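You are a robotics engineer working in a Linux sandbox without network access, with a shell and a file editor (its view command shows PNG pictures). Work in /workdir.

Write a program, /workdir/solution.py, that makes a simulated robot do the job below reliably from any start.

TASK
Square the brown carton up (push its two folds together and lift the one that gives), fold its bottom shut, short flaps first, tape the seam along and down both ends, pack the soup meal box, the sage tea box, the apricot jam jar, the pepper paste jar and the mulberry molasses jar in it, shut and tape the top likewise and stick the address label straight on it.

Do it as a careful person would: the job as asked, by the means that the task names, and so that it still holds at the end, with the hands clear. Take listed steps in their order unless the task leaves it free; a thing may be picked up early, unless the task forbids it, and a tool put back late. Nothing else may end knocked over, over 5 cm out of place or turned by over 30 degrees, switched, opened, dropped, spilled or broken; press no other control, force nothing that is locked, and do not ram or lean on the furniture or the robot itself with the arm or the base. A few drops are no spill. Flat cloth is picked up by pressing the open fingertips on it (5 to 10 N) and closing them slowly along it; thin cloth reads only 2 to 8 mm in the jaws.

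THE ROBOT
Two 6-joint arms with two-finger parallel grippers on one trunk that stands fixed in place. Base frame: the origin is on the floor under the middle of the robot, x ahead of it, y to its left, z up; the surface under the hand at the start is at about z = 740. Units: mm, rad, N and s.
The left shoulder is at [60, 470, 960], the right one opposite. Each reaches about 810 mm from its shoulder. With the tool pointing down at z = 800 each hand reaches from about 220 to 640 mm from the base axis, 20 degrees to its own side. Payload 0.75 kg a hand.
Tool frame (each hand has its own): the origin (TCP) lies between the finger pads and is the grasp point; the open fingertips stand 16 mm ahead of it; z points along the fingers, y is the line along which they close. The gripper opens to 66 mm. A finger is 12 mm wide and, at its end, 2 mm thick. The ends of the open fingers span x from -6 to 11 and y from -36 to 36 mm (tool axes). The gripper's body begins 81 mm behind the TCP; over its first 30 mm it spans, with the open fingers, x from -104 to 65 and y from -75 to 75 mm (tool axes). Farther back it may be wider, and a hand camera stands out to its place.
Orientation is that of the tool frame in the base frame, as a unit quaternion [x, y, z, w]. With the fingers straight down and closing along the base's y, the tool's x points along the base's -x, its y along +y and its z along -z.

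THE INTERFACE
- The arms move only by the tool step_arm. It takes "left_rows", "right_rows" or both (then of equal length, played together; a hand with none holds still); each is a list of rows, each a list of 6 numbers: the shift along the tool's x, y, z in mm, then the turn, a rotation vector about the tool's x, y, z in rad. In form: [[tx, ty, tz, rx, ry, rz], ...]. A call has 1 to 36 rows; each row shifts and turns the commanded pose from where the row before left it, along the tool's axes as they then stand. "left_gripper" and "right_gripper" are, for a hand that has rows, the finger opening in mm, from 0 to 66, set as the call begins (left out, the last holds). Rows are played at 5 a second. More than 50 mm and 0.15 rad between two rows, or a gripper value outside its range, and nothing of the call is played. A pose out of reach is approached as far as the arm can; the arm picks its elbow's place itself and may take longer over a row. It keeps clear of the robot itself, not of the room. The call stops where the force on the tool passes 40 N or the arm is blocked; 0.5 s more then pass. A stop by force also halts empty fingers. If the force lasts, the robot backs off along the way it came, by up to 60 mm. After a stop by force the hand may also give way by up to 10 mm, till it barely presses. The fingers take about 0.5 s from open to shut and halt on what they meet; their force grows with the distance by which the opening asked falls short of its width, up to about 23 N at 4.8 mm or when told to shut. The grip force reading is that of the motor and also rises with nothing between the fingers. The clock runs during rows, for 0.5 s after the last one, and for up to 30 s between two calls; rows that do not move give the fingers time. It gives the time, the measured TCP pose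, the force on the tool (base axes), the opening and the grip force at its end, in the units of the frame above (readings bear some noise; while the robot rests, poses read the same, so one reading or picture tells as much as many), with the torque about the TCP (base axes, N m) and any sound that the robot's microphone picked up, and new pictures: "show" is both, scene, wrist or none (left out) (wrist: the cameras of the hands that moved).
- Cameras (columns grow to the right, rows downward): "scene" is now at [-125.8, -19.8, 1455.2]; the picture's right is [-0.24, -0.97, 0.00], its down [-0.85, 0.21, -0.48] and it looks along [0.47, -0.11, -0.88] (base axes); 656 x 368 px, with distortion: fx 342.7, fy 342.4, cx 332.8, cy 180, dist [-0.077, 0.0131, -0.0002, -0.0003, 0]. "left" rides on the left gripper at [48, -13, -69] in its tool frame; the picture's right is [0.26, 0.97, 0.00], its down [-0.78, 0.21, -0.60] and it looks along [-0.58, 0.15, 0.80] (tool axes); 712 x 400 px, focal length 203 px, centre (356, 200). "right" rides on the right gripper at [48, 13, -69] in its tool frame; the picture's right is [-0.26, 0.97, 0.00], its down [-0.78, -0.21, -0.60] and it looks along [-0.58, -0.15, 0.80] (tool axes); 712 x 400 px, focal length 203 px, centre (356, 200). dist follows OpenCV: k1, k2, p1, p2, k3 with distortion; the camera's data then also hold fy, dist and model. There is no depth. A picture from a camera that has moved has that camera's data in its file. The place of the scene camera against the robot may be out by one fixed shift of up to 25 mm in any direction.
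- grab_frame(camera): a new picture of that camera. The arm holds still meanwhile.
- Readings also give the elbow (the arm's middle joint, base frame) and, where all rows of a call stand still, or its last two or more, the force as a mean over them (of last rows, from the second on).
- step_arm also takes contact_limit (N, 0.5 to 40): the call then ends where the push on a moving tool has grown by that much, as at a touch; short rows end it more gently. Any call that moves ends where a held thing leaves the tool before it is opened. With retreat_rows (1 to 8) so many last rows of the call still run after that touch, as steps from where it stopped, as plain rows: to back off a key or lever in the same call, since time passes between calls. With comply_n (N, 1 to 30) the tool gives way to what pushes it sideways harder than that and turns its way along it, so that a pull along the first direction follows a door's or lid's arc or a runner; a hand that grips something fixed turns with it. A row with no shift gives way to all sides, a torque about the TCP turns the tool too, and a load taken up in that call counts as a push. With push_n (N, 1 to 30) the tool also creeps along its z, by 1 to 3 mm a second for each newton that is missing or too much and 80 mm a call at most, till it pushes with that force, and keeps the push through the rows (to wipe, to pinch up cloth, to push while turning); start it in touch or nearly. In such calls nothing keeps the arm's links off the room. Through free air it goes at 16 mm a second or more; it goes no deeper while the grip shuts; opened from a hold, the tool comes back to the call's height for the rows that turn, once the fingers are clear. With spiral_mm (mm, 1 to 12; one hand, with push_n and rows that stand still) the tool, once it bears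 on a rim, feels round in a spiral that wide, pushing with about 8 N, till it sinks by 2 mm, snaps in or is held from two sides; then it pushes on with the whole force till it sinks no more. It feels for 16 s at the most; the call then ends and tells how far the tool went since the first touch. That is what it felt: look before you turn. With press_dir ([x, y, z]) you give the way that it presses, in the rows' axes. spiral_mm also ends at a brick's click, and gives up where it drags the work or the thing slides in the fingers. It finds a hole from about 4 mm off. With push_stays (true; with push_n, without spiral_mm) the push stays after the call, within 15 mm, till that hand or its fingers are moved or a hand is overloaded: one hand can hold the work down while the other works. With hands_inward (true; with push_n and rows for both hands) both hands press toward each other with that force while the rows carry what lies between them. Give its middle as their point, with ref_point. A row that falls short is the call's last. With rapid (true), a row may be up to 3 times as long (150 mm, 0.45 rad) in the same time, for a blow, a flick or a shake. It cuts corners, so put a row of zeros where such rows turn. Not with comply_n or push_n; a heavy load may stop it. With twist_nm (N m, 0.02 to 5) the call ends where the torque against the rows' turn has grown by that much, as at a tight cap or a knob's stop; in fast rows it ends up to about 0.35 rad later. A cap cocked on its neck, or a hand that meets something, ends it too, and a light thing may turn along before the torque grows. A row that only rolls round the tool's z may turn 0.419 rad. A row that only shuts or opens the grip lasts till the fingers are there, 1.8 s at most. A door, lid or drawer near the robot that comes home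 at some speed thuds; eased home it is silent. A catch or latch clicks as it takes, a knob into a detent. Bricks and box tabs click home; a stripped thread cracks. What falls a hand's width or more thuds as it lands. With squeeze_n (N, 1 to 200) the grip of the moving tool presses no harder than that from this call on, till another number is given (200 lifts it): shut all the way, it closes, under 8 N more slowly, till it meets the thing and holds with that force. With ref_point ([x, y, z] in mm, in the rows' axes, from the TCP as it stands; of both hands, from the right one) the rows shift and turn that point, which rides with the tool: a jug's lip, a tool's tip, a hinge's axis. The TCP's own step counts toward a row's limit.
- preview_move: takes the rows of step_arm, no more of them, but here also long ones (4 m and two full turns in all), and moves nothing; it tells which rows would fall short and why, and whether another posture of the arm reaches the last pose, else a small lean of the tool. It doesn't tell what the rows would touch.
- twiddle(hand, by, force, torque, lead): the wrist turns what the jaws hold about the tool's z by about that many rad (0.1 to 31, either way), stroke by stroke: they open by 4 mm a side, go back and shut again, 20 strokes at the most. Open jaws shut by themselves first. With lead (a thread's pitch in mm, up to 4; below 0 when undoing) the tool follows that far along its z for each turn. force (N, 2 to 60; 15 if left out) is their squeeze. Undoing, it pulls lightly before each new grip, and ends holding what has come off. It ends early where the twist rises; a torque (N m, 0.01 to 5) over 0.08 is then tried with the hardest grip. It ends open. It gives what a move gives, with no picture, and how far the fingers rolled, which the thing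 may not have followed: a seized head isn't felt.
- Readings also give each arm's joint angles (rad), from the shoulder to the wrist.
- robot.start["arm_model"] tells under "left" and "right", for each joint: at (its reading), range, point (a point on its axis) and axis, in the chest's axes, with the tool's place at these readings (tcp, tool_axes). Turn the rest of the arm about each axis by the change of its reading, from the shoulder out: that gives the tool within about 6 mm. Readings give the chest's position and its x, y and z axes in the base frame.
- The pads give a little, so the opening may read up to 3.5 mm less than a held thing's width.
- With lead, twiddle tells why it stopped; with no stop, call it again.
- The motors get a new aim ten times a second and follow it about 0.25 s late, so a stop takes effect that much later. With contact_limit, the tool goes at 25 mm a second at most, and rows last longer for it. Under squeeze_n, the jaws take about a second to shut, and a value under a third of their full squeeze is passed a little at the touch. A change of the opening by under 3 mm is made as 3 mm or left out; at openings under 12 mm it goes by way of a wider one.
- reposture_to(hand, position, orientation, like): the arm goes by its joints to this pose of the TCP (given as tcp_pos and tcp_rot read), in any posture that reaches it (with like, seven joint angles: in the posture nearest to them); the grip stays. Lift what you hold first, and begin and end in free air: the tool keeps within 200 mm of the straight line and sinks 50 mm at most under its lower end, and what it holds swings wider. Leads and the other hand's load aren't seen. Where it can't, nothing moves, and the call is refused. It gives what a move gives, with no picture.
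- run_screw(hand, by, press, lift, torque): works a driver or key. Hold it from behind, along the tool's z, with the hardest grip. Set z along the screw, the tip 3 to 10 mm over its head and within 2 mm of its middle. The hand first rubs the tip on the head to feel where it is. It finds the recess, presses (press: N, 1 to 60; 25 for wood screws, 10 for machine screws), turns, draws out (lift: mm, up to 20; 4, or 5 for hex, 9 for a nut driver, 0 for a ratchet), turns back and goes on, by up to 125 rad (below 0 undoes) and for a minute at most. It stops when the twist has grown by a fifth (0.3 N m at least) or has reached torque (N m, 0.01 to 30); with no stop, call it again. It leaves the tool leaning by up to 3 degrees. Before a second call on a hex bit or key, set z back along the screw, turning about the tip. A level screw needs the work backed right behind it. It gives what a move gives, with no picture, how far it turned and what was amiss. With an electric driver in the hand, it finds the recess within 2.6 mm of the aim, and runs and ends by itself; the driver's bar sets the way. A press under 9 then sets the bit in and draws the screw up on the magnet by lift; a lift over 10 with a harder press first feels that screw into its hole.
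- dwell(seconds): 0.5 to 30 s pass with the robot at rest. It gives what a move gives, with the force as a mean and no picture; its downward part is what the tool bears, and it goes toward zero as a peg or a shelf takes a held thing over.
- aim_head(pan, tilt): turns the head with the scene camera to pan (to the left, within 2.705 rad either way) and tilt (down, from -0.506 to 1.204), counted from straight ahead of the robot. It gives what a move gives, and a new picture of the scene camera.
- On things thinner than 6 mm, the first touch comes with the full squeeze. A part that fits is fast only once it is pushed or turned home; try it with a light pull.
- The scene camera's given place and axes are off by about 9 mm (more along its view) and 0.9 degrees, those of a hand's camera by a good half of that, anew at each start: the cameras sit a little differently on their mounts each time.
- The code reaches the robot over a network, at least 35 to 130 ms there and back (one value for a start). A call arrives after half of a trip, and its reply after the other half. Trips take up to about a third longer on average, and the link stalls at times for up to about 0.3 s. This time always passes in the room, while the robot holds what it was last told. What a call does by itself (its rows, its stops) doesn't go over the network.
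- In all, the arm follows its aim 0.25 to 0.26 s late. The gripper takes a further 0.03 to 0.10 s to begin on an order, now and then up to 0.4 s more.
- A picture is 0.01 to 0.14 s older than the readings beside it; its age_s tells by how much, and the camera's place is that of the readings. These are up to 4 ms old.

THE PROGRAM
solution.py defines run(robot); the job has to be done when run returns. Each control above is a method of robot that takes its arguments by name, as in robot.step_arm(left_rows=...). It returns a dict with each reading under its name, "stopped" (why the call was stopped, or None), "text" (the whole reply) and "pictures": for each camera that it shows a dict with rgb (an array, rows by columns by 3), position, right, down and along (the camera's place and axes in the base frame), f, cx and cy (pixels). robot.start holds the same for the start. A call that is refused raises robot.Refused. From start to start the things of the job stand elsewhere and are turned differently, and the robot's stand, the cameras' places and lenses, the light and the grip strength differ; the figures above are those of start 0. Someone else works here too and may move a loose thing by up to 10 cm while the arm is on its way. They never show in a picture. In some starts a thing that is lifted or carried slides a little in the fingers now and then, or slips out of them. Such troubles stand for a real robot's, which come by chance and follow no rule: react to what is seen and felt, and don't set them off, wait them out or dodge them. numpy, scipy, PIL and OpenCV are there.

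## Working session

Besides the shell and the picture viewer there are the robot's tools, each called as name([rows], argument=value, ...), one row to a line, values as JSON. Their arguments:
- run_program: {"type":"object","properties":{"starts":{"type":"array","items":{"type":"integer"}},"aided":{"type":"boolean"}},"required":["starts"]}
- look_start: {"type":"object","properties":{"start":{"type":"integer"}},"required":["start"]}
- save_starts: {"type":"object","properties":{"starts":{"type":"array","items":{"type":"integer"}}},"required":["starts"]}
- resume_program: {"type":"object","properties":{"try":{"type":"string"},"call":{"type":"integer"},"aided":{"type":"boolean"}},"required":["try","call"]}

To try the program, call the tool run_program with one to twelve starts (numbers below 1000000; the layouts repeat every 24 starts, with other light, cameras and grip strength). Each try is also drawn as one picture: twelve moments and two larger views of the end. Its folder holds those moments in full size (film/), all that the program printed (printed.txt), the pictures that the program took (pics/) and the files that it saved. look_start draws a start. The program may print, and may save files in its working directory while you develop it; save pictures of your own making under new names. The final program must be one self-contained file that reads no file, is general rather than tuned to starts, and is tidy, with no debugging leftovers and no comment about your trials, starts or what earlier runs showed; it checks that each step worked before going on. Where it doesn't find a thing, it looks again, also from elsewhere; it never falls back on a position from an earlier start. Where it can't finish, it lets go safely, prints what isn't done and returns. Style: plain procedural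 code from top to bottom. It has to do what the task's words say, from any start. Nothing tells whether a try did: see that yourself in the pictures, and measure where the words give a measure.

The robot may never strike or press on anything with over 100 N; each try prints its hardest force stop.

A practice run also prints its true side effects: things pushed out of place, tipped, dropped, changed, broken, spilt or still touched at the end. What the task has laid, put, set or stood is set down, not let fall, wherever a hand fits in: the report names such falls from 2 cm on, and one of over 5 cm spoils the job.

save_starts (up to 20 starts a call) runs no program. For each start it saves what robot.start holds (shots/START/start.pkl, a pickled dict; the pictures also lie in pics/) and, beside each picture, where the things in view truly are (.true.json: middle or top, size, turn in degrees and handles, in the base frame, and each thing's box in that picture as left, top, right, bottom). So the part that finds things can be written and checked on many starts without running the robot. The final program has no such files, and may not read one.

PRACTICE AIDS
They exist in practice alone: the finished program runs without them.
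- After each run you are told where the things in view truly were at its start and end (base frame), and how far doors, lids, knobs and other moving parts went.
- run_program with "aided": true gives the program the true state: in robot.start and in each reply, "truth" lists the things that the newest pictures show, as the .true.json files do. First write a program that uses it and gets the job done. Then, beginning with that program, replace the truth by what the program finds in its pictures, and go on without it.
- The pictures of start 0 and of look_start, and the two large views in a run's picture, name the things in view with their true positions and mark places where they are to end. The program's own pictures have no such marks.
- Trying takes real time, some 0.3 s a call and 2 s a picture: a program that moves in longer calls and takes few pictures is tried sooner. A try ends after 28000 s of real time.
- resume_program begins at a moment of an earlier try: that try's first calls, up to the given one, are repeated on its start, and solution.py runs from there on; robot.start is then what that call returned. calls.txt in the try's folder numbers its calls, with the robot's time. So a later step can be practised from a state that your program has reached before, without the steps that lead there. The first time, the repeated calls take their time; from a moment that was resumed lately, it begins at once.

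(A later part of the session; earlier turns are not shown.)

```bash
cd /workdir && ls src tmp | head -100 && wc -l src/*.py && cat mk
```

```text
src:
a_base.py
b_see.py
c_survey.py
d_carton.py
d_goods.py
e_erect.py
f_close.py
g_gun.py
g_tape.py
h_pack.py
i_label.py
z_run.py

tmp:
a.png
a.py
b.png
ba.pkl
ba.py
c1.py
c2.py
c3.py
c4.py
c5.py
c6.py
cal1.pkl
cal1.py
cal2.py
ceval.pkl
ceval.py
ck.py
crep.py
cset.pkl
cset.py
d1.py
d2.py
d3.py
d4.py
d5.py
d6.py
d7.py
d8.py
d_goods_before.py
dist.py
drop.py
drop2.py
dry
fz.py
fz0.txt
fz1.txt
fz2.txt
fzp.py
fzq.py
fzr.py
fzrun
g1.py
g2.py
g3.py
g4.py
g5.py
gfit.py
gm.pkl
gm.py
gm2.py
gm3.py
jm.py
lay.png
lb.py
lc.py
lf.py
m.png
m2.png
mg.py
mont.py
pk.py
q.py
r1.py
raw.py
ro.py
ro2.py
ro3.py
rw.py
scenes.png
sfm.py
sfm0.pkl
sfm10.pkl
sfm5.pkl
solution_v1.py
solution_v2.py
solution_v3.py
solution_v4.py
solution_v5.py
stiff.npy
stiff.py
sv.py
t.py
t1.py
t2.py
t3.py
   397 src/a_base.py
   231 src/b_see.py
   216 src/c_survey.py
    61 src/d_carton.py
   299 src/d_goods.py
   194 src/e_erect.py
   127 src/f_close.py
   239 src/g_gun.py
   134 src/g_tape.py
    86 src/h_pack.py
   135 src/i_label.py
    64 src/z_run.py
  2183 total
#!/bin/bash
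python3 -c "import sys; sys.path.insert(0,'dev'); import harness; open('solution.py','w').write(harness.build())"; cp solution.py tmp/solution_v$1.py; python3 dev/lint.py; python3 -m py_compile solution.py; date
```

```bash
cd /workdir && cat src/g_gun.py
```

```text
# ---------------------------------------------------------------- handling the tape gun

# The gun's frame lies in the middle of its handle: x points to its head, z along the roller's axle.
ROLLER = vec(232, -33.5, 0)
GUN_PARTS = ((prism(circle(55, -24), 48) + vec(126, 24.5, 0), TAPE),
             (prism(circle(36, -25)[1:9], 1) + vec(126, 24.5, 0), RED),
             (prism(oblong((-57.5, 56), (-9.6, 9.6), -14), 28), RED))
HANDLE = prism(oblong((-64, 65), (-10.5, 10.5), -14), 28)
GUN_WEIGHT = 2.9
GUN_UP = vec(380, -480, 1200), facing(0, 17)


class Dropped(Trouble):
    """The tape gun has slipped out of the fingers."""


def move_gun(way, left_way=None, **options):
    """Move the right hand, which holds the gun, and with it the left one if that has a way too."""
    stop = opening('right') > 12 and move({'right': way, 'left': left_way} if left_way else {'right': way}, **options)
    if opening('right') < 12:
        raise Dropped('the tape gun has slipped out of the fingers')
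    if stop:
        raise Trouble('the tape gun has run into something')


def gun_arc(middle, yaw, tilt=0, pull=0, lean=(0, 0), roll=0, length=235):
    """Poses that raise the gun's handle from this tilt till the gun, turning between the fingers, hangs on its head.

    On the way the head is pulled back along the table, and the fingers' lean goes from one angle to the other.
    """
    def grip(angle):
        head = vec(243 * cos(tilt) - pull * min(1, (angle - tilt) / 40), 0, 2 - 243 * sin(tilt))
        return middle + rot_z(yaw) @ (head + length * vec(-cos(angle), 0, sin(angle)))

    return [(grip(angle), facing(yaw, np.interp(angle, (tilt, 95), lean), roll)) for angle in np.linspace(tilt, 95, 20)]


def working_arc(place, slid=0):
    """The arc that leaves the gun in the hand as it is used; slid is how far it hangs lower than it should."""
    pull = max(0, np.linalg.norm(place[:2] - shoulder('right')[:2]) - 370)
    return gun_arc(vec(*place[:2], TABLE + 30), place[2], 0, pull + slid, (15, 24), 0, 235 + slid)


def tip_gun_over(grip):
    """Lean a gun that stands on the rim of its roll till it will settle on its side."""
    leaned = [(grip[0] + 25 * side * grip[1][:, 1], grip[1] @ rot_x(42 * side)) for side in (1, -1)]
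    leaned = [pose for pose in leaned if reachable('right', [grip, pose, backed(pose, 130)], joints_now('right'))]
    go('right', max(leaned, key=lambda pose: clearance(hull(pose)), default=grip), step=5, turn=0.06)


def raise_gun(arc):
    """Take the handle lightly, lead it along an arc and grip it hard; tells if the fingers found it."""
    go('right', backed(arc[0], 40), step=20)
    settle('right')
    go('right', arc[0], step=8, contact_limit=20)
    go('right', state.aim['right'], wait=8, grip=0, squeeze_n=10)
    if not 17 < opening('right') < 42:
        set_grip('right', 66, squeeze_n=200)
        go('right', backed(state.aim['right'], 130))
        return False
    state.load['right'] = GUN_WEIGHT, (0, 0, 0)
    state.things.pop('tape gun', None)
    move_gun(arc[1:], step=15)
    set_grip('right', 0, squeeze_n=200)
    return True


def lower_gun(arc):
    """Stand the hanging gun on its head, lower its handle along an arc and let go."""
    move_gun(raised(arc[-1], 35), step=25, turn=0.06)
    move_gun(arc[::-1], step=12)
    state.load['right'] = NO_LOAD
    if opening('right') > 29:
        tip_gun_over(arc[0])
    set_grip('right', 66)
    go('right', backed(state.aim['right'], 120))


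def take_gun():
    for _ in range(5):
        was = state.places['tape gun']
        travel('right', backed(working_arc(was)[0], 130))
        set_grip('right', 66)
        place = find_gun(look('right'))
        if place is None:
            raise Dropped('the tape gun is not where it lay')
        note_place('tape gun', place)
        if np.linalg.norm(place[:2] - was[:2]) < 20 and raise_gun(working_arc(place)):
            move_gun([raised(state.aim['right'], 35), GUN_UP], step=22, turn=0.06)
            state.gun, state.seam_ahead = vec(-3, 3, 17), 0
            return measure_gun()
    raise Trouble('the tape gun cannot be picked up')


def put_gun_back():
    move_gun(GUN_UP, step=25, turn=0.06)
    measure_gun()
    lower_gun(working_arc(state.gun_home, max(0, state.gun[1] - 8)))
    note_place('tape gun', state.gun_home)
    park('right')


def gun_seat(x, z, pitch, lean=0):
    """The middle of the gun's handle and the gun's axes, in the tool."""
    return vec(x, 0, z), rot_y(pitch - 90) @ rot_z(lean)


def measure_gun(carton=None):
    """Note how the gun sits between the fingers and, given the carton's faces, how far ahead the hand sees the seam."""
    def model(figures):
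        middle, axes = gun_seat(*figures[:4])
        parts = [(view, position + (middle + faces @ axes.T) @ tool.T, colour) for faces, colour in GUN_PARTS]
        return parts if carton is None else parts + [(view, carton + vec(*figures[4:], 0), CARD)]

    def merit(result):
        return result[1] * shows(view.shot.rgb[silhouette(view, model(result[0])[0][1]) > 0], TAPE).sum()

    view, (position, tool) = look('right'), pose_now('right')
    figures, share = max((fit(model, (*state.gun + vec(0, 0, more), lean, 0, 0), (2.5, 5, 4, 2, 7, 7), (14, 7, 4, 3))
                          for more, lean in ((0, 0), (-6, 0), (6, 0), (18, 0), (0, -6))), key=merit)
    note('      gun', figures.round(1), '%.2f' % share)
    if opening('right') < 12:
        raise Dropped('the tape gun has slipped out of the fingers')
    if share < 0.06:
        raise Trouble('the tape gun is not in the hand as it should be')
    if share > 0.2:
        state.gun, state.seam_ahead = figures[:3], figures[4]
    middle, axes = gun_seat(*state.gun)
    state.load['right'] = GUN_WEIGHT, middle + axes @ vec(115, 10, 0)


def views_round_carton():
    views = [look()]
    for hand, stands in (('right', ((250, -330, -400), (400, -300, -200), (340, -660, -480), (560, -520, -430))),
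                         ('left', ((290, 110, 0), (500, 150, -50)))):
        for x, y, target in stands:
            travel(hand, looking(hand, vec(x, y, 1140), vec(x / 2 + 260, target, TABLE), vec(450 - x, 0, 0)))
            views.append(look(hand))
        park(hand)
    return views


def locate_fallen_gun(views):
    """The middle of the gun's handle, its yaw and its tilt, and whether the roll's red hub is up."""
    def posed(points, x, y, z, yaw, tilt):
        return placed(points @ rot_y(tilt).T, x, y, yaw) + vec(0, 0, z)

    def backing(votes, points):
        return ndimage.map_coordinates(votes, ((points + middles[:, None] - cells[0, 0, 0]) / 7).T, order=0, cval=-5).mean(0)

    def scores(yaw, tilt, side):
        return (backing(red, posed(np.linspace((-58, 0, 0), (58, 0, 0), 9), 0, 0, 0, yaw, tilt))
                + 0.5 * backing(roll, posed(circle(30, 0) + vec(126, 24.5 * side, 0), 0, 0, 0, yaw, tilt))
                - abs(tilt) / 100 - (middles[:, 2] - TABLE) / 300)

    # Each view votes on each cell of the room: for the handle, for the roll, or for empty space.
    cells = np.stack(np.mgrid[130:760:7, -850:380:7, TABLE + 5:TABLE + 290:7], -1)
    red, roll = np.zeros((2, *cells.shape[:3]))
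    for view in views:
        rgb = colours(view, project(view, cells.reshape(-1, cells.shape[2], 3))).reshape(cells.shape)
        red += shows(rgb, RED) - 1.5 * (shows(rgb, GREEN) | shows(rgb, PAPER))
        roll += (shows(rgb, RED) | shows(rgb, TAPE)) - 1.0 * shows(rgb, GREEN)
    middles = cells[red > 1.9]
    if len(middles) < 20:
        raise Trouble('the tape gun is nowhere to be seen')
    yaw, tilt, side = max(itertools.product(range(0, 360, 10), range(-50, 51, 10), (1, -1)), key=lambda a: scores(*a).max())
    pose, share = fit(lambda f: [(view, posed(HANDLE, *f), RED) for view in views],
                      (*middles[scores(yaw, tilt, side).argmax()], yaw, tilt), (10, 10, 10, 8, 8), (6, 4, 3))
    hub = posed(circle(14, 25)[None] + vec(126, 25, 0), *pose)
    hub = np.sort([shows(colours(view, project(view, hub)), RED).mean() for view in views])[-3:].mean()
    note('      fallen', len(middles), yaw, tilt, side, pose.round(), 'share %.2f hub %.2f' % (share, hub))
    return pose[:3], wrap(pose[3]), pose[4], hub > 0.6


def lifting_arcs(middle, yaw, tilt):
    """The arcs within reach that raise the fallen gun, best first, each with the hand's roll."""
    inward, arcs = unit((shoulder('right') - middle) * (1, 1, 0)), []
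    for ahead, lean, cant, pull, drift, roll in itertools.product(
            (0, 30), (0, 35, -35), range(-30, 31, 15), range(0, 301, 100), (0, 90, 180), (0, 180)):
        arc = gun_arc(middle + rot_z(yaw) @ rot_y(tilt) @ vec(ahead, 0, 0), yaw, tilt, pull, (lean, 0), roll)
        arc = [(position + drift * inward * part ** 3, axes @ rot_x(cant * (1 - part)))
               for (position, axes), part in zip(arc, np.linspace(0, 1, len(arc)))]
        if reachable('right', [backed(arc[0], 100)] + arc + [raised(arc[-1], 40)]):
            room = min(15, *(clearance(hull(pose, 50)) for pose in [backed(arc[0], 60)] + arc[::2]))
            arcs.append((2 * ahead + abs(lean) + 8 * abs(cant) + pull / 3 + drift - 30 * room, arc, roll))
    return [(arc, roll) for _, arc, roll in sorted(arcs, key=lambda entry: entry[0])]


def righting_ways(middle, yaw, tilt, face_up):
    """Arcs up, ways through the air and arcs down that lay the fallen gun face up on the right."""
    spot, aloft = vec(400, min(-520, state.carton[1] - 280), TABLE + 45), vec(200, -400, 1190)
    for (up, roll), turn in itertools.product(lifting_arcs(middle, yaw, tilt), (0, -35, 35)):
        down = gun_arc(spot - rot_z(turn) @ vec(100, 0, 0), turn, 0, 0, (15, 35), roll + 180 * (not face_up))
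        ends = [inverse('right', raised(arc[-1], 40)) for arc in (up, down)]
        direct = [forward('right', joints) for joints in np.linspace(*ends, 19)]
        for detour in (0, 0.25, 0.5, 0.75):
            way = [shifted(pose, detour * sin(10 * k) ** 0.7 * (aloft - pose[0])) for k, pose in enumerate(direct)]
            if reachable('right', up[-1:] + way + down[::-1]):
                yield up, way, down


def hanging_room(way):
    """How much room, up to what it needs, the hanging gun has at each pose of a way."""
    return [min(5, clearance(position + np.vstack([circle(80, -125), circle(45, -240)]))) for position, _ in way]


def lies_ready(middle, yaw, tilt, face_up):
    """Whether the gun lies so that it can be taken as usual."""
    return (face_up and abs(tilt) < 10 and abs(yaw) < 45 and middle[1] < state.carton[1] - 200
            and reachable('right', working_arc(vec(*middle[:2], yaw))))


def retrieve_gun(rim):
    """Pick the fallen gun up, however it lies, and lay it down where it can be taken as usual."""
    state.things.pop('tape gun', None)
    for _ in range(7):
        for hand in SIDE:
            state.load[hand] = NO_LOAD
            go(hand, pose_now(hand), wait=3, grip=66, squeeze_n=200)
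            if clearance(hull(pose_now(hand))) < 150:
                go(hand, backed(raised(pose_now(hand), 20), 50), step=15)
            park(hand)
        locate_carton(rim, FOLDED)
        lying = locate_fallen_gun(views_round_carton())
        if lies_ready(*lying):
            return note_place('tape gun', (*lying[0][:2], lying[1]))
        ways = list(itertools.islice(righting_ways(*lying), 40))
        if not ways:
            break
        up, way, down = max(ways, key=lambda ways: sum(hanging_room(ways[1])))
        travel('right', backed(up[0], 100))
        set_grip('right', 50)
        with contextlib.suppress(Trouble):
            if raise_gun(up):
                move_gun(way, step=22, turn=0.06)
                lower_gun(down)
    raise Trouble('the fallen tape gun cannot be picked up')
```

```bash
cd /workdir && cat src/e_erect.py
```

```text
# ---------------------------------------------------------------- setting the carton up

def drag_flat_carton():
    """Slide the flat carton under the fingertips of both hands to where they have room at its folds."""
    def over(hand, hold, part, height=0):
        point = placed(vec(*hold[:2], TABLE + 12 + height), *place + part * (goal - place))
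        return tip_at(point, facing(heading(point - shoulder(hand)), hold[2]))

    def hold_for(hand, ys, share):
        for hold in itertools.product((0, -40, -90, 40), ys, (15, 25, 35, 45, 0)):
            way = [over(hand, hold, 0, 70)] + [over(hand, hold, part) for part in (0, share / 2, share)]
            if reachable(hand, way) and min(clearance(hull(pose, 0), ['flat carton']) for pose in way) > 12:
                return hold
        return None

    def pulling(hand, part):
        pull = unit(over(hand, holds[hand], part + 0.01)[0] - over(hand, holds[hand], part)[0])
        return pressing(hand, over(hand, holds[hand], part, heights[hand]), 2.5 * pull + vec(0, 0, -7))

    gun = state.places['tape gun']
    goal, both = vec(max(320, gun[0] - 70), max(-210, gun[1] + 433), 0), {'left': (70, 30), 'right': (-200, -160)}
    for _ in range(6):
        park('left', 'right')
        place, heights = find_anywhere('flat carton', find_flat_carton), {}
        if (np.abs(place - goal) < (15, 15, 5)).all():
            return place
        for share, spots in ((1, both), (0.5, both), (0.5, {'right': (-74,)}), (0.5, {'left': (-74,)})):
            holds = {hand: hold_for(hand, ys, share) for hand, ys in spots.items()}
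            if all(holds.values()):
                break
        else:
            break
        for hand, hold in holds.items():
            travel(hand, over(hand, hold, 0, 70))
            set_grip(hand, 0)
            heights[hand] = touch_down(hand, over(hand, hold, 0))
        move({hand: [pulling(hand, part) for part in np.linspace(0, share, 8)] for hand in holds}, step=8)
        move({hand: [raised(pose_now(hand), height) for height in (10, 70)] for hand in holds}, step=12)
    raise Trouble('the flat carton cannot be slid into place')


def fold_aim(hand, place, level, lean, angle, force=0, off=0):
    """A hand's aim at its fold of the lying carton, whose short walls stand at this angle and bear this force.

    The left hand is a stop on the table; the right one has the upper edge of its fingertips in the fold's
    notch. The carton is let slide to the right as it rises.
    """
    bending = np.interp(angle, (2, 5, 20), (-3, 0, 4)) * (force > 0)
    push = force * vec(0, cos(angle), -sin(angle)) + bending * vec(0, sin(angle), cos(angle))
    if hand == 'left':
        axes, tip = facing(-90, np.interp(angle, (40, 90), (35, 44)), -90), TIP
        point, push = vec(0, 113 + off, level), vec(0, -push[1], -2 - 0.4 * push[1])
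    else:
        axes, tip = facing(90, np.interp(angle, (40, 130), (lean, 0))), (-6, 0, 16)
        point = vec(0, -111 - 150 * cos(angle) - off, level + 2 + 150 * sin(angle))
    frame, slide = rot_z(place[2]), vec(0, np.interp(angle, (15, 50), (0, 50)), 0)
    return pressing(hand, tip_at(placed(point - slide, *place), frame @ axes, tip), frame @ push, tip)


def square_up():
    """Push the folds together, lift the right one and bend the walls past square, for they spring back."""
    def aim(hand, *stage):
        return fold_aim(hand, place, level[hand], lean, *stage)

    def push(hands, *stages):
        move({hand: [aim(hand, *stage) for stage in stages] for hand in hands}, step=6)

    lean = 36
    for _ in range(5):
        place, level = drag_flat_carton(), dict.fromkeys(SIDE, TABLE)
        for hand in SIDE:
            travel(hand, raised(aim(hand, 2, 0, 16), 70))
            set_grip(hand, 0 if hand == 'left' else 66)
            level[hand] += touch_down(hand, aim(hand, 2, 0, 16))
        push(SIDE, (2, 1, 12), (2, 1), (2, 10), (10, 10), (12, 20), (15, 20), (25, 13), (40, 9))
        span = np.linalg.norm(backed(pose_now('left'), -16)[0] - backed(pose_now('right'), -16)[0])
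        note('span', span); peek()
        if 348 < span < 364:
            break
        if span > 360:  # the carton has tilted as a whole
            push(SIDE, (25, 9), (12, 9), (8, 2), (8, 0, 25))
        lean += 3 if span > 360 else -3
        move({hand: backed(pose_now(hand), 80) for hand in SIDE}, step=15)
    else:
        raise Trouble('the flat carton does not open')
    push(SIDE, (50, 9), (60, 10), (70, 12), (80, 15), (93, 17))
    go('left', [raised(aim('left', 93, 0, off), height) for off, height in ((22, 6), (90, 110))], step=15)
    park('left')
    push(['right'], (100, 16), (110, 13), (120, 10), (130, 8), (138, 8))
    call('dwell', seconds=20)
    push(['right'], *((angle, 3) for angle in (130, 120, 110, 100)))
    nudge('right', (0, -20, 50))
    park('right')
    del state.things['flat carton']
    state.carton = place - 55 * rot_z(place[2])[:, 1]
    skew, _ = locate_carton(LYING)
    if abs(skew) > 12:
        raise Trouble('the carton does not stay square')


def stand_up(rim, x, y):
    """Take the lying carton by its upper near flap and stand it on its far end, with that flap's hinge at rim."""
    def holding(hinge, yaw, pitch, back=35):
        return backed((hinge, rot_z(yaw) @ rot_y(pitch) @ facing(10, 90, -90)), back)

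    for _ in range(3):
        yaw, start = state.carton[2], placed(vec(-50.5, 0, TABLE + 155), *state.carton)
        before = raised(holding(start, yaw, 25, 130), 60)
        travel('right', before)
        set_grip('right', 66)
        go('right', [raised(holding(start, yaw, 25, back), -12) for back in (120, 35)], step=15)
        go('right', holding(start, yaw, 25), step=4, wait=3, grip=0); peek()
        if opening('right') > 1.5:
            break
        set_grip('right', 66)
        go('right', [holding(start, yaw, 25, 120), before], step=15)
        park('right')
        locate_carton(LYING, OPEN, SHUT if rim == TOP_RIM else OPEN)
    else:
        raise Trouble('the carton cannot be taken by its flap')
    end = vec(x + 77, y, rim)
    state.load['right'] = 1, (0, 0, 90)
    go('right', [holding(start + vec(20, 0, 40), yaw, 35), holding(vec(end[0] - 70, start[1], 970), yaw, 55),
                 holding(vec(end[0] - 25, start[1], max(960, rim + 75)), yaw, 80),
                 holding(end + vec(0, 0, 50), 0, 96)], step=15); peek()
    go('right', [holding(end + vec(0, 0, 20), 0, 96), holding(end + vec(0, 0, -2), 0, 92)], step=6); peek()
    state.load['right'] = NO_LOAD
    set_grip('right', 66)
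    go('right', backed(state.aim['right'], 90))
    state.carton, state.carton_line = vec(x, y, 0), x
    note_carton(rim + 77)
    park('right')


def turn_over():
    """Press both hands on the ends of the carton, whose taped bottom is up, and roll it away onto its side."""
    locate_carton(BOTTOM_RIM, SHUT)
    place = state.carton
    start = placed(vec(-48, 0, 0), *place)

    def aim(hand, tilt, height, off=0, force=0, pitch=84):
        s, part = SIDE[hand], sin(tilt)
        frame = rot_z((1 - part) * place[2])
        middle = start + part * (vec(400, -190, 0) - start) + vec(0, 0, TABLE + 148 * cos(tilt) + 126 * sin(tilt) + height)
        axes = frame @ rot_x(s * (90 - pitch)) @ rot_y(15 + tilt) @ facing(-90 * s, 90)
        return pressing(hand, tip_at(middle + s * (113.5 + off) * frame[:, 1], axes), -s * force * frame[:, 1])

    def both(*stages, **options):
        move({hand: [aim(hand, *stage) for stage in stages] for hand in SIDE}, **options)

    for hand in SIDE:
        travel(hand, aim(hand, 0, 130, 57, 0, 60))
        set_grip(hand, 36)
    both((0, 0, 32), step=20)
    both((0, 0), (0, 0, 0, 12), step=5); peek()
    both(*((tilt, 25, 0, 12) for tilt in range(0, 41, 10)), step=10, turn=0.07); peek()
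    both(*((tilt, 25, 0, 12) for tilt in range(50, 91, 10)), step=10, turn=0.07); peek()
    both((90, -6, 0, 12), (90, -6), (90, -6, 37), step=6); peek()
    both((90, 134, 77, 0, 60))
    state.carton = vec(378, -190, 0)
    note_carton(TABLE + 160, 50)
    park('left', 'right')
    locate_carton(LYING, OPEN, SHUT)


def slide_carton(hands, rim, y, flaps):
    """Slide the standing carton straight onto its line at y: one hand pushes an end wall, or two hold both."""
    start, goal = state.carton, vec(state.carton_line if len(hands) > 1 else state.carton[0], y, 0)

    def aim(hand, part, off=0, force=0):
        s, place = SIDE[hand], start + part * (goal - start)
        pose = tip_at(placed(vec(0, s * (113 + off), rim - 46), *place), facing(place[2] - 90 * s, 70))
        return pressing(hand, pose, rot_z(place[2]) @ vec(0, -s * force, 0))

    for hand in hands:
        travel(hand, raised(aim(hand, 0, 95), 40))
        set_grip(hand, 66)
    move({hand: [aim(hand, 0, 60), aim(hand, 0, 10)] for hand in hands}, step=15)
    move({hand: [aim(hand, part, 0, 8 if len(hands) > 1 else 2) for part in np.linspace(0, 1, 6)] for hand in hands}, step=8)
    move({hand: [aim(hand, 1, 60), raised(aim(hand, 1, 95), 40)] for hand in hands}, step=15)
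    state.carton = goal
    note_carton(rim + 40, 70)
    park(*hands)
    locate_carton(rim, flaps, loose=10)


def straighten_carton(rim, flaps):
    """Bring the standing carton back to its place if it has been knocked."""
    locate_carton(rim, flaps)
    for _ in range(2):
        if (np.abs(state.carton - (state.carton_line, -188, 0)) > (22, 30, 7)).any():
            slide_carton(SIDE, rim, -188, flaps)
```

```bash
cd /workdir && cat src/a_base.py
```

```text
"""Square up a flat carton, tape its bottom, pack it, tape its top and label it.

Units are mm and N; angles are in degrees, except for joints and rows. A pose is a pair of
position and rotation matrix in the base frame. The joint readings are calibrated against the
cameras first, and all poses in this file are true poses.
"""
import contextlib
import itertools
import re
from types import SimpleNamespace

import cv2
import numpy as np
from scipy import ndimage
from scipy.spatial.transform import Rotation

SIDE = {'left': 1, 'right': -1}
TABLE = 740

UPPER_ARM, FOREARM, HAND, CRANK = 305.9, 300.0, 199.7, 0.1974
JOINT_RANGE = np.array([[-3.054, 3.054], [-1.815, 1.222], [0.035, 3.106],
                        [-3.054, 3.054], [-1.832, 2.199], [-3.054, 3.054]])
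STIFFNESS = np.array([85, 230, 190, 45, 120, 20.0])  # N m per rad
# How far the joints sag for each metre of the wrist's and the tool's lever, and how far they trail unloaded (rad).
WRIST_SAG = np.array([0, 0.0354, 0.0246, 0, 0, 0])
TOOL_SAG = np.array([0, 0.0106, 0.0026, 0.044, 0.033, 0])
PLAY = np.array([0.005, 0.0032, 0.0055, 0.0031, 0.0021, 0.0069])
TIP = 0, 0, 16
NO_LOAD = 0, (0, 0, 0)  # a weight, and where it hangs in the tool

state = SimpleNamespace()


class Trouble(Exception):
    """A step did not work."""


# ---------------------------------------------------------------- geometry

def vec(*values):
    return np.array(values, float)


def unit(v):
    return v / np.linalg.norm(v, axis=-1, keepdims=True)


def sin(angle):
    return np.sin(np.radians(angle))


def cos(angle):
    return np.cos(np.radians(angle))


def heading(v):
    return np.degrees(np.arctan2(v[1], v[0]))


def wrap(angle, period=360):
    return (angle + period / 2) % period - period / 2


def rot_x(angle):
    c, s = cos(angle), sin(angle)
    return np.array([[1, 0, 0], [0, c, -s], [0, s, c]])


def rot_y(angle):
    c, s = cos(angle), sin(angle)
    return np.array([[c, 0, s], [0, 1, 0], [-s, 0, c]])


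def rot_z(angle):
    c, s = cos(angle), sin(angle)
    return np.array([[c, -s, 0], [s, c, 0], [0, 0, 1]])


def turn_of(matrix):
    return Rotation.from_matrix(matrix).as_rotvec()


def matrix_of(turn):
    return Rotation.from_rotvec(turn).as_matrix()


def facing(yaw, pitch=0, roll=0):
    """Tool axes whose fingers lean from straight down toward yaw; unrolled, the camera is below."""
    return rot_z(yaw) @ rot_y(180 - pitch) @ rot_z(roll)


def tip_at(point, axes, tip=TIP):
    """The pose that has the fingertips, or another place of the tool, at a point."""
    return point - axes @ tip, axes


def shifted(pose, by):
    return pose[0] + by, pose[1]


def raised(pose, height):
    return shifted(pose, vec(0, 0, height))


def backed(pose, by):
    return shifted(pose, -by * pose[1][:, 2])


def between(a, b, part):
    return a[0] + part * (b[0] - a[0]), a[1] @ matrix_of(part * turn_of(a[1].T @ b[1]))


# ---------------------------------------------------------------- the arms

def shoulder(hand):
    return vec(60, 470 * SIDE[hand], 960)


def forward(hand, joints):
    """The tool's pose at these joint angles."""
    q = np.degrees(joints + vec(0, CRANK, -CRANK, 0, 0, 0))
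    mirror = -SIDE[hand]
    upper = rot_z(mirror * q[0]) @ rot_y(q[1])
    fore = upper @ rot_y(q[2])
    axes = fore @ rot_z(mirror * q[3]) @ rot_y(q[4]) @ rot_z(mirror * q[5])
    return shoulder(hand) + UPPER_ARM * upper[:, 2] + FOREARM * fore[:, 2] + HAND * axes[:, 2], axes


def inverse(hand, pose, near=None):
    """Joint angles for a pose, with the wrist's posture nearest to near; None if well out of reach."""
    wrist = pose[0] - HAND * pose[1][:, 2] - shoulder(hand)
    reach = np.linalg.norm(wrist)
    if not 60 < reach < UPPER_ARM + FOREARM + 14:
        return None
    pan, tilt = np.arctan2(wrist[1], wrist[0]), np.arccos(wrist[2] / reach)
    reach = min(reach, UPPER_ARM + FOREARM - 1.5)
    tilt -= np.arccos((UPPER_ARM ** 2 + reach ** 2 - FOREARM ** 2) / (2 * UPPER_ARM * reach))
    bend = np.arccos((reach ** 2 - UPPER_ARM ** 2 - FOREARM ** 2) / (2 * UPPER_ARM * FOREARM))
    m = (rot_z(np.degrees(pan)) @ rot_y(np.degrees(tilt + bend))).T @ pose[1]
    a, b, c = np.arctan2(m[1, 2], m[0, 2]), np.arccos(np.clip(m[2, 2], -1, 1)), np.arctan2(m[2, 1], -m[2, 0])
    mirror = vec(-1, 1, 1, -1, 1, -1) if hand == 'left' else 1
    plain = vec(pan, tilt - CRANK, bend + CRANK, a, b, c) * mirror
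    flipped = wrap(vec(pan, tilt - CRANK, bend + CRANK, a + np.pi, -b, c + np.pi), 2 * np.pi) * mirror
    if near is None or np.abs(plain - near).sum() < np.abs(flipped - near).sum():
        return plain
    return flipped


def joint_room(joints):
    """How far the nearest joint is from its stop."""
    if joints is None:
        return -1
    return min((joints - JOINT_RANGE[:, 0]).min(), (JOINT_RANGE[:, 1] - joints).min())


def reachable(hand, poses, near=None, room=0.1):
    """Whether the arm can follow these poses without a jump and with something to spare."""
    for k, pose in enumerate(poses):
        joints = inverse(hand, pose, near)
        if joints is None or joint_room(joints - state.errors[hand][:6]) < room or joints[2] < 0.35 + room:
            return False
        if k and np.abs(joints - near).max() > 1:
            return False
        near = joints
    return True


def joint_readings(hand):
    return np.delete(state.reply[hand + '_joint angles'], 2)


def joints_now(hand):
    return joint_readings(hand) + state.errors[hand][:6]


def pose_now(hand):
    return forward(hand, joints_now(hand))


def pose_reading(hand):
    return vec(*state.reply[hand + '_tcp_pos']), Rotation.from_quat(state.reply[hand + '_tcp_rot']).as_matrix()


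def opening(hand):
    return state.reply[hand + '_gripper_width']


def levers(hand, joints, *points):
    """How points that ride with the tool move with each joint, in m per rad."""
    def places(trial):
        position, axes = forward(hand, trial)
        return position + np.array(points) @ axes.T

    return (np.array([places(joints + 1e-5 * axis) for axis in np.eye(6)]) - places(joints)).swapaxes(0, 1) / 1e-2


def pressing(hand, pose, force, point=TIP):
    """The aim under which the soft arm, standing at pose, exerts a force at a point of the tool."""
    joints = inverse(hand, pose, joints_now(hand))
    if joints is None:
        raise Trouble(f'a place is out of the {hand} arm\'s reach')
    return forward(hand, joints + levers(hand, joints, point)[0] @ force / STIFFNESS)


def order_for(hand, joints, senses):
    """The joint readings to ask for so that the joints, turning in these senses, get to these true angles."""
    tool, wrist, load = levers(hand, joints, (0, 0, 0), (0, 0, -HAND), state.load[hand][1])[..., 2]
    sag = -(TOOL_SAG * tool + WRIST_SAG * wrist + state.load[hand][0] * load / STIFFNESS)
    return joints - state.errors[hand][:6] + state.trim[hand] - sag + senses * (PLAY + 0.45 * np.abs(sag))


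# ---------------------------------------------------------------- keeping clear

def hull(pose, width=66):
    """Points on the outside of a hand."""
    half = width / 2
    points = [(x * (6 + 24 * t), y * (half + 3 + 29 * t), 16 - 82 * t)
              for t in np.linspace(0, 1, 5) for x in (-1, 0, 1) for y in (-1, 1)]
    points += itertools.product((-22, 22), range(-75, 76, 25), (-81, -110))
    points += [(x, y, z) for x, z in ((45, -66), (68, -78), (72, -105)) for y in (-35, 0, 35)]
    points += itertools.product((-60, -104), (-15, 15), (-86, -125))
    points += itertools.product((-40, 40), (-40, 40), (-150, -200, -240))
    return pose[0] + np.array(points) @ pose[1].T


def block(middle, yaw, half, top):
    """An upright block on the table."""
    return SimpleNamespace(middle=vec(*middle[:2], 0), yaw=yaw, half=vec(*half), top=top)


def beside(points, thing):
    """How far points lie from a block, seen from above."""
    return (np.abs((points - thing.middle) @ rot_z(thing.yaw))[..., :2] - thing.half).max(-1)


def gap(points, thing):
    return np.maximum(beside(points, thing), points[:, 2] - thing.top).min()


def clearance(points, but=()):
    """The least distance of these points from the known things."""
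    return min(gap(points, thing) for name, thing in state.things.items() if name not in but)


# ---------------------------------------------------------------- moving

def call(control, **arguments):
    reply = getattr(state.robot, control)(**arguments)
    if 'time_s' in reply:
        state.reply = reply
        state.sounds += ' '.join(re.findall(r'heard: (.*)', reply['text'])) + ' '
    return reply


def lay_out(ways, step, turn):
    """Cut the ways of both hands into poses that lie one row apart."""
    paths = {hand: [state.aim[hand]] for hand in ways}
    for ends in zip(*ways.values()):
        legs = [(paths[hand][-1], end) for hand, end in zip(ways, ends)]
        rows = max(max(np.linalg.norm(b[0] - a[0]) / step, np.linalg.norm(turn_of(a[1].T @ b[1])) / turn)
                   for a, b in legs)
        for hand, (a, b) in zip(ways, legs):
            paths[hand] += [between(a, b, part) for part in np.linspace(0, 1, int(rows) + 2)[1:]]
    return paths


def orders_for(hand, path):
    """For each pose of a path: the pose to ask for, and the senses in which the joints turn there."""
    joints, orders = inverse(hand, path[0], joints_now(hand)), [(state.order[hand], state.senses[hand])]
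    for pose in path[1:]:
        before, joints = joints, inverse(hand, pose, joints)
        if joints is None or joint_room(joints - state.errors[hand][:6]) < 0.02:
            raise Trouble(f'a place is out of the {hand} arm\'s reach')
        senses = np.clip(orders[-1][1] + (joints - (joints if before is None else before)) / 0.002, -1, 1)
        orders.append((forward(hand, order_for(hand, joints, senses)), senses))
    return orders


def move(ways, step=30, turn=0.09, wait=0, grip=None, **options):
    """Move hands through poses ({hand: pose or list of poses}); tells why it stopped, if it did."""
    ways = {hand: [way] if isinstance(way, tuple) else list(way) for hand, way in ways.items()}
    paths = {hand: path + path[-1:] * wait for hand, path in lay_out(ways, step, turn).items()}
    orders = {hand: orders_for(hand, path) for hand, path in paths.items()}
    rows = {hand: np.array([np.r_[a[1].T @ (b[0] - a[0]), turn_of(a[1].T @ b[1])]
                            for (a, _), (b, _) in itertools.pairwise(orders[hand])]) for hand in ways}
    if (np.linalg.norm(np.vstack(list(rows.values())).reshape(-1, 2, 3), axis=2) > (49, 0.148)).any():
        if step < 2:
            raise Trouble('a way leads through a kink of the arm')
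        return move(ways, step / 2, turn / 2, wait, grip, **options)
    for hand in ways if grip is not None else ():
        options[hand + '_gripper'] = grip
    count = len(next(iter(paths.values()))) - 1
    for first in range(0, count, 36):
        last = min(first + 36, count)
        options.update({hand + '_rows': rows[hand][first:last].tolist() for hand in ways})
        leads = {hand: state.order[hand][0] - pose_reading(hand)[0] for hand in ways}
        reply = call('step_arm', **options)
        for hand in ways:
            state.aim[hand], (state.order[hand], state.senses[hand]) = paths[hand][last], orders[hand][last]
            if reply['stopped']:
                note_stop(hand, orders[hand][first:last + 1], leads[hand], reply)
        if reply['stopped']:
            if 'left the tool' not in reply['stopped'] or any(state.load[hand][0] for hand in ways):
                return reply['stopped']
            # A flap has slipped from between empty fingers: go on with the rest of the way.
            done = min(count, first + int(re.search(r'in row (\d+)', reply['text']).group(1)) + 1)
            return move({hand: path[done:] for hand, path in paths.items()}, step * 1.01, turn * 1.01)
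    return None


def note_stop(hand, orders, lead, reply):
    """Work out where the robot's command, which began a call with this lead on the tool, lies after a stop."""
    state.aim[hand], state.order[hand] = pose_now(hand), forward(hand, order_for(hand, joints_now(hand), 0))
    row = re.search(r'in row (\d+)', reply['text'])
    if row:
        k = min(int(row.group(1)), len(orders) - 1)
        (a, _), (b, state.senses[hand]) = orders[k - 1], orders[k]
        if 'on the row\'s line' in reply['text']:
            along = b[0] - a[0]
            state.order[hand] = between(a, b, (pose_reading(hand)[0] + lead - a[0]) @ along / max(along @ along, 1e-6))


def go(hand, way, **options):
    return move({hand: way}, **options)


def nudge(hand, by, **options):
    return go(hand, shifted(state.aim[hand], vec(*by)), **options)


def set_grip(hand, width, **options):
    return go(hand, state.aim[hand], grip=width, wait=3, **options)


def touch_down(hand, pose, force=6):
    """Lower a hand onto what lies under it at about this pose; tells how much higher that was."""
    go(hand, raised(pose, 22), step=15)
    settle(hand)
    go(hand, raised(pose, 12), step=4)
    if not go(hand, raised(pose, -25), step=3, contact_limit=force):
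        raise Trouble(f'the {hand} hand found nothing to bear on')
    return pose_now(hand)[0][2] - pose[0][2]


def settle(hand, within=2):
    """In free air, work off what the arm still lags behind its aim."""
    for _ in range(3):
        if np.abs(state.aim[hand][0] - pose_now(hand)[0]).max() < within:
            break
        short = inverse(hand, state.aim[hand], joints_now(hand)) - joints_now(hand)
        state.trim[hand] = state.trim[hand] + np.clip(short, -0.02, 0.02) * (short * state.senses[hand] > 0)
        state.senses[hand] = np.where(np.abs(short) > 0.002, np.sign(short), state.senses[hand])
        go(hand, state.aim[hand], wait=1)


def swing(hand, joints, halvings=3):
    """Go to these joint angles, all joints together."""
    state.trim[hand] = np.zeros(6)
    senses = np.sign(joints - joints_now(hand))
    order = np.clip(order_for(hand, joints, senses), *JOINT_RANGE.T)
    position, axes = forward(hand, order)
    try:
        call('reposture_to', hand=hand, position=position.tolist(), like=np.insert(order, 2, 0).tolist(),
             orientation=Rotation.from_matrix(axes).as_quat().tolist())
        state.aim[hand], state.order[hand], state.senses[hand] = forward(hand, joints), (position, axes), senses
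    except state.robot.Refused:
        if halvings:
            swing(hand, (joints_now(hand) + joints) / 2, halvings - 1)
            swing(hand, joints, halvings - 1)
        elif go(hand, forward(hand, joints), step=10):
            raise Trouble(f'the {hand} arm finds no way') from None


def travel(hand, pose, near=None):
    """Take an empty hand to a pose, over whatever stands in between."""
    start, end = joints_now(hand), inverse(hand, pose, near)
    if end is None or joint_room(end - state.errors[hand][:6]) < 0.01:
        raise Trouble(f'a place is out of the {hand} arm\'s reach')
    wanted = min(30, *(clearance(hull(forward(hand, joints))) - 5 for joints in (start, end)))
    routes = [[start, end]]
    for lift in (0.15, 0.3, 0.5, 0.7):
        up = vec(0, -lift, 0, 0, 0, 0)
        routes += [[start, (start + end) / 2 + up, end], [start, start + up, end + up, end]]

    def room(route):
        return min(clearance(hull(forward(hand, a + part * (b - a))))
                   for a, b in itertools.pairwise(route) for part in np.linspace(0, 1, 16))

    route = next((route for route in routes if room(route) >= wanted), None) or max(routes, key=room)
    for joints in route[1:]:
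        swing(hand, joints)


def park(*hands):
    """Take hands out of the scene camera's view of the table."""
    for hand in hands:
        travel(hand, (vec(230, 540 * SIDE[hand], 1080), facing(20 * SIDE[hand], 15)))
```

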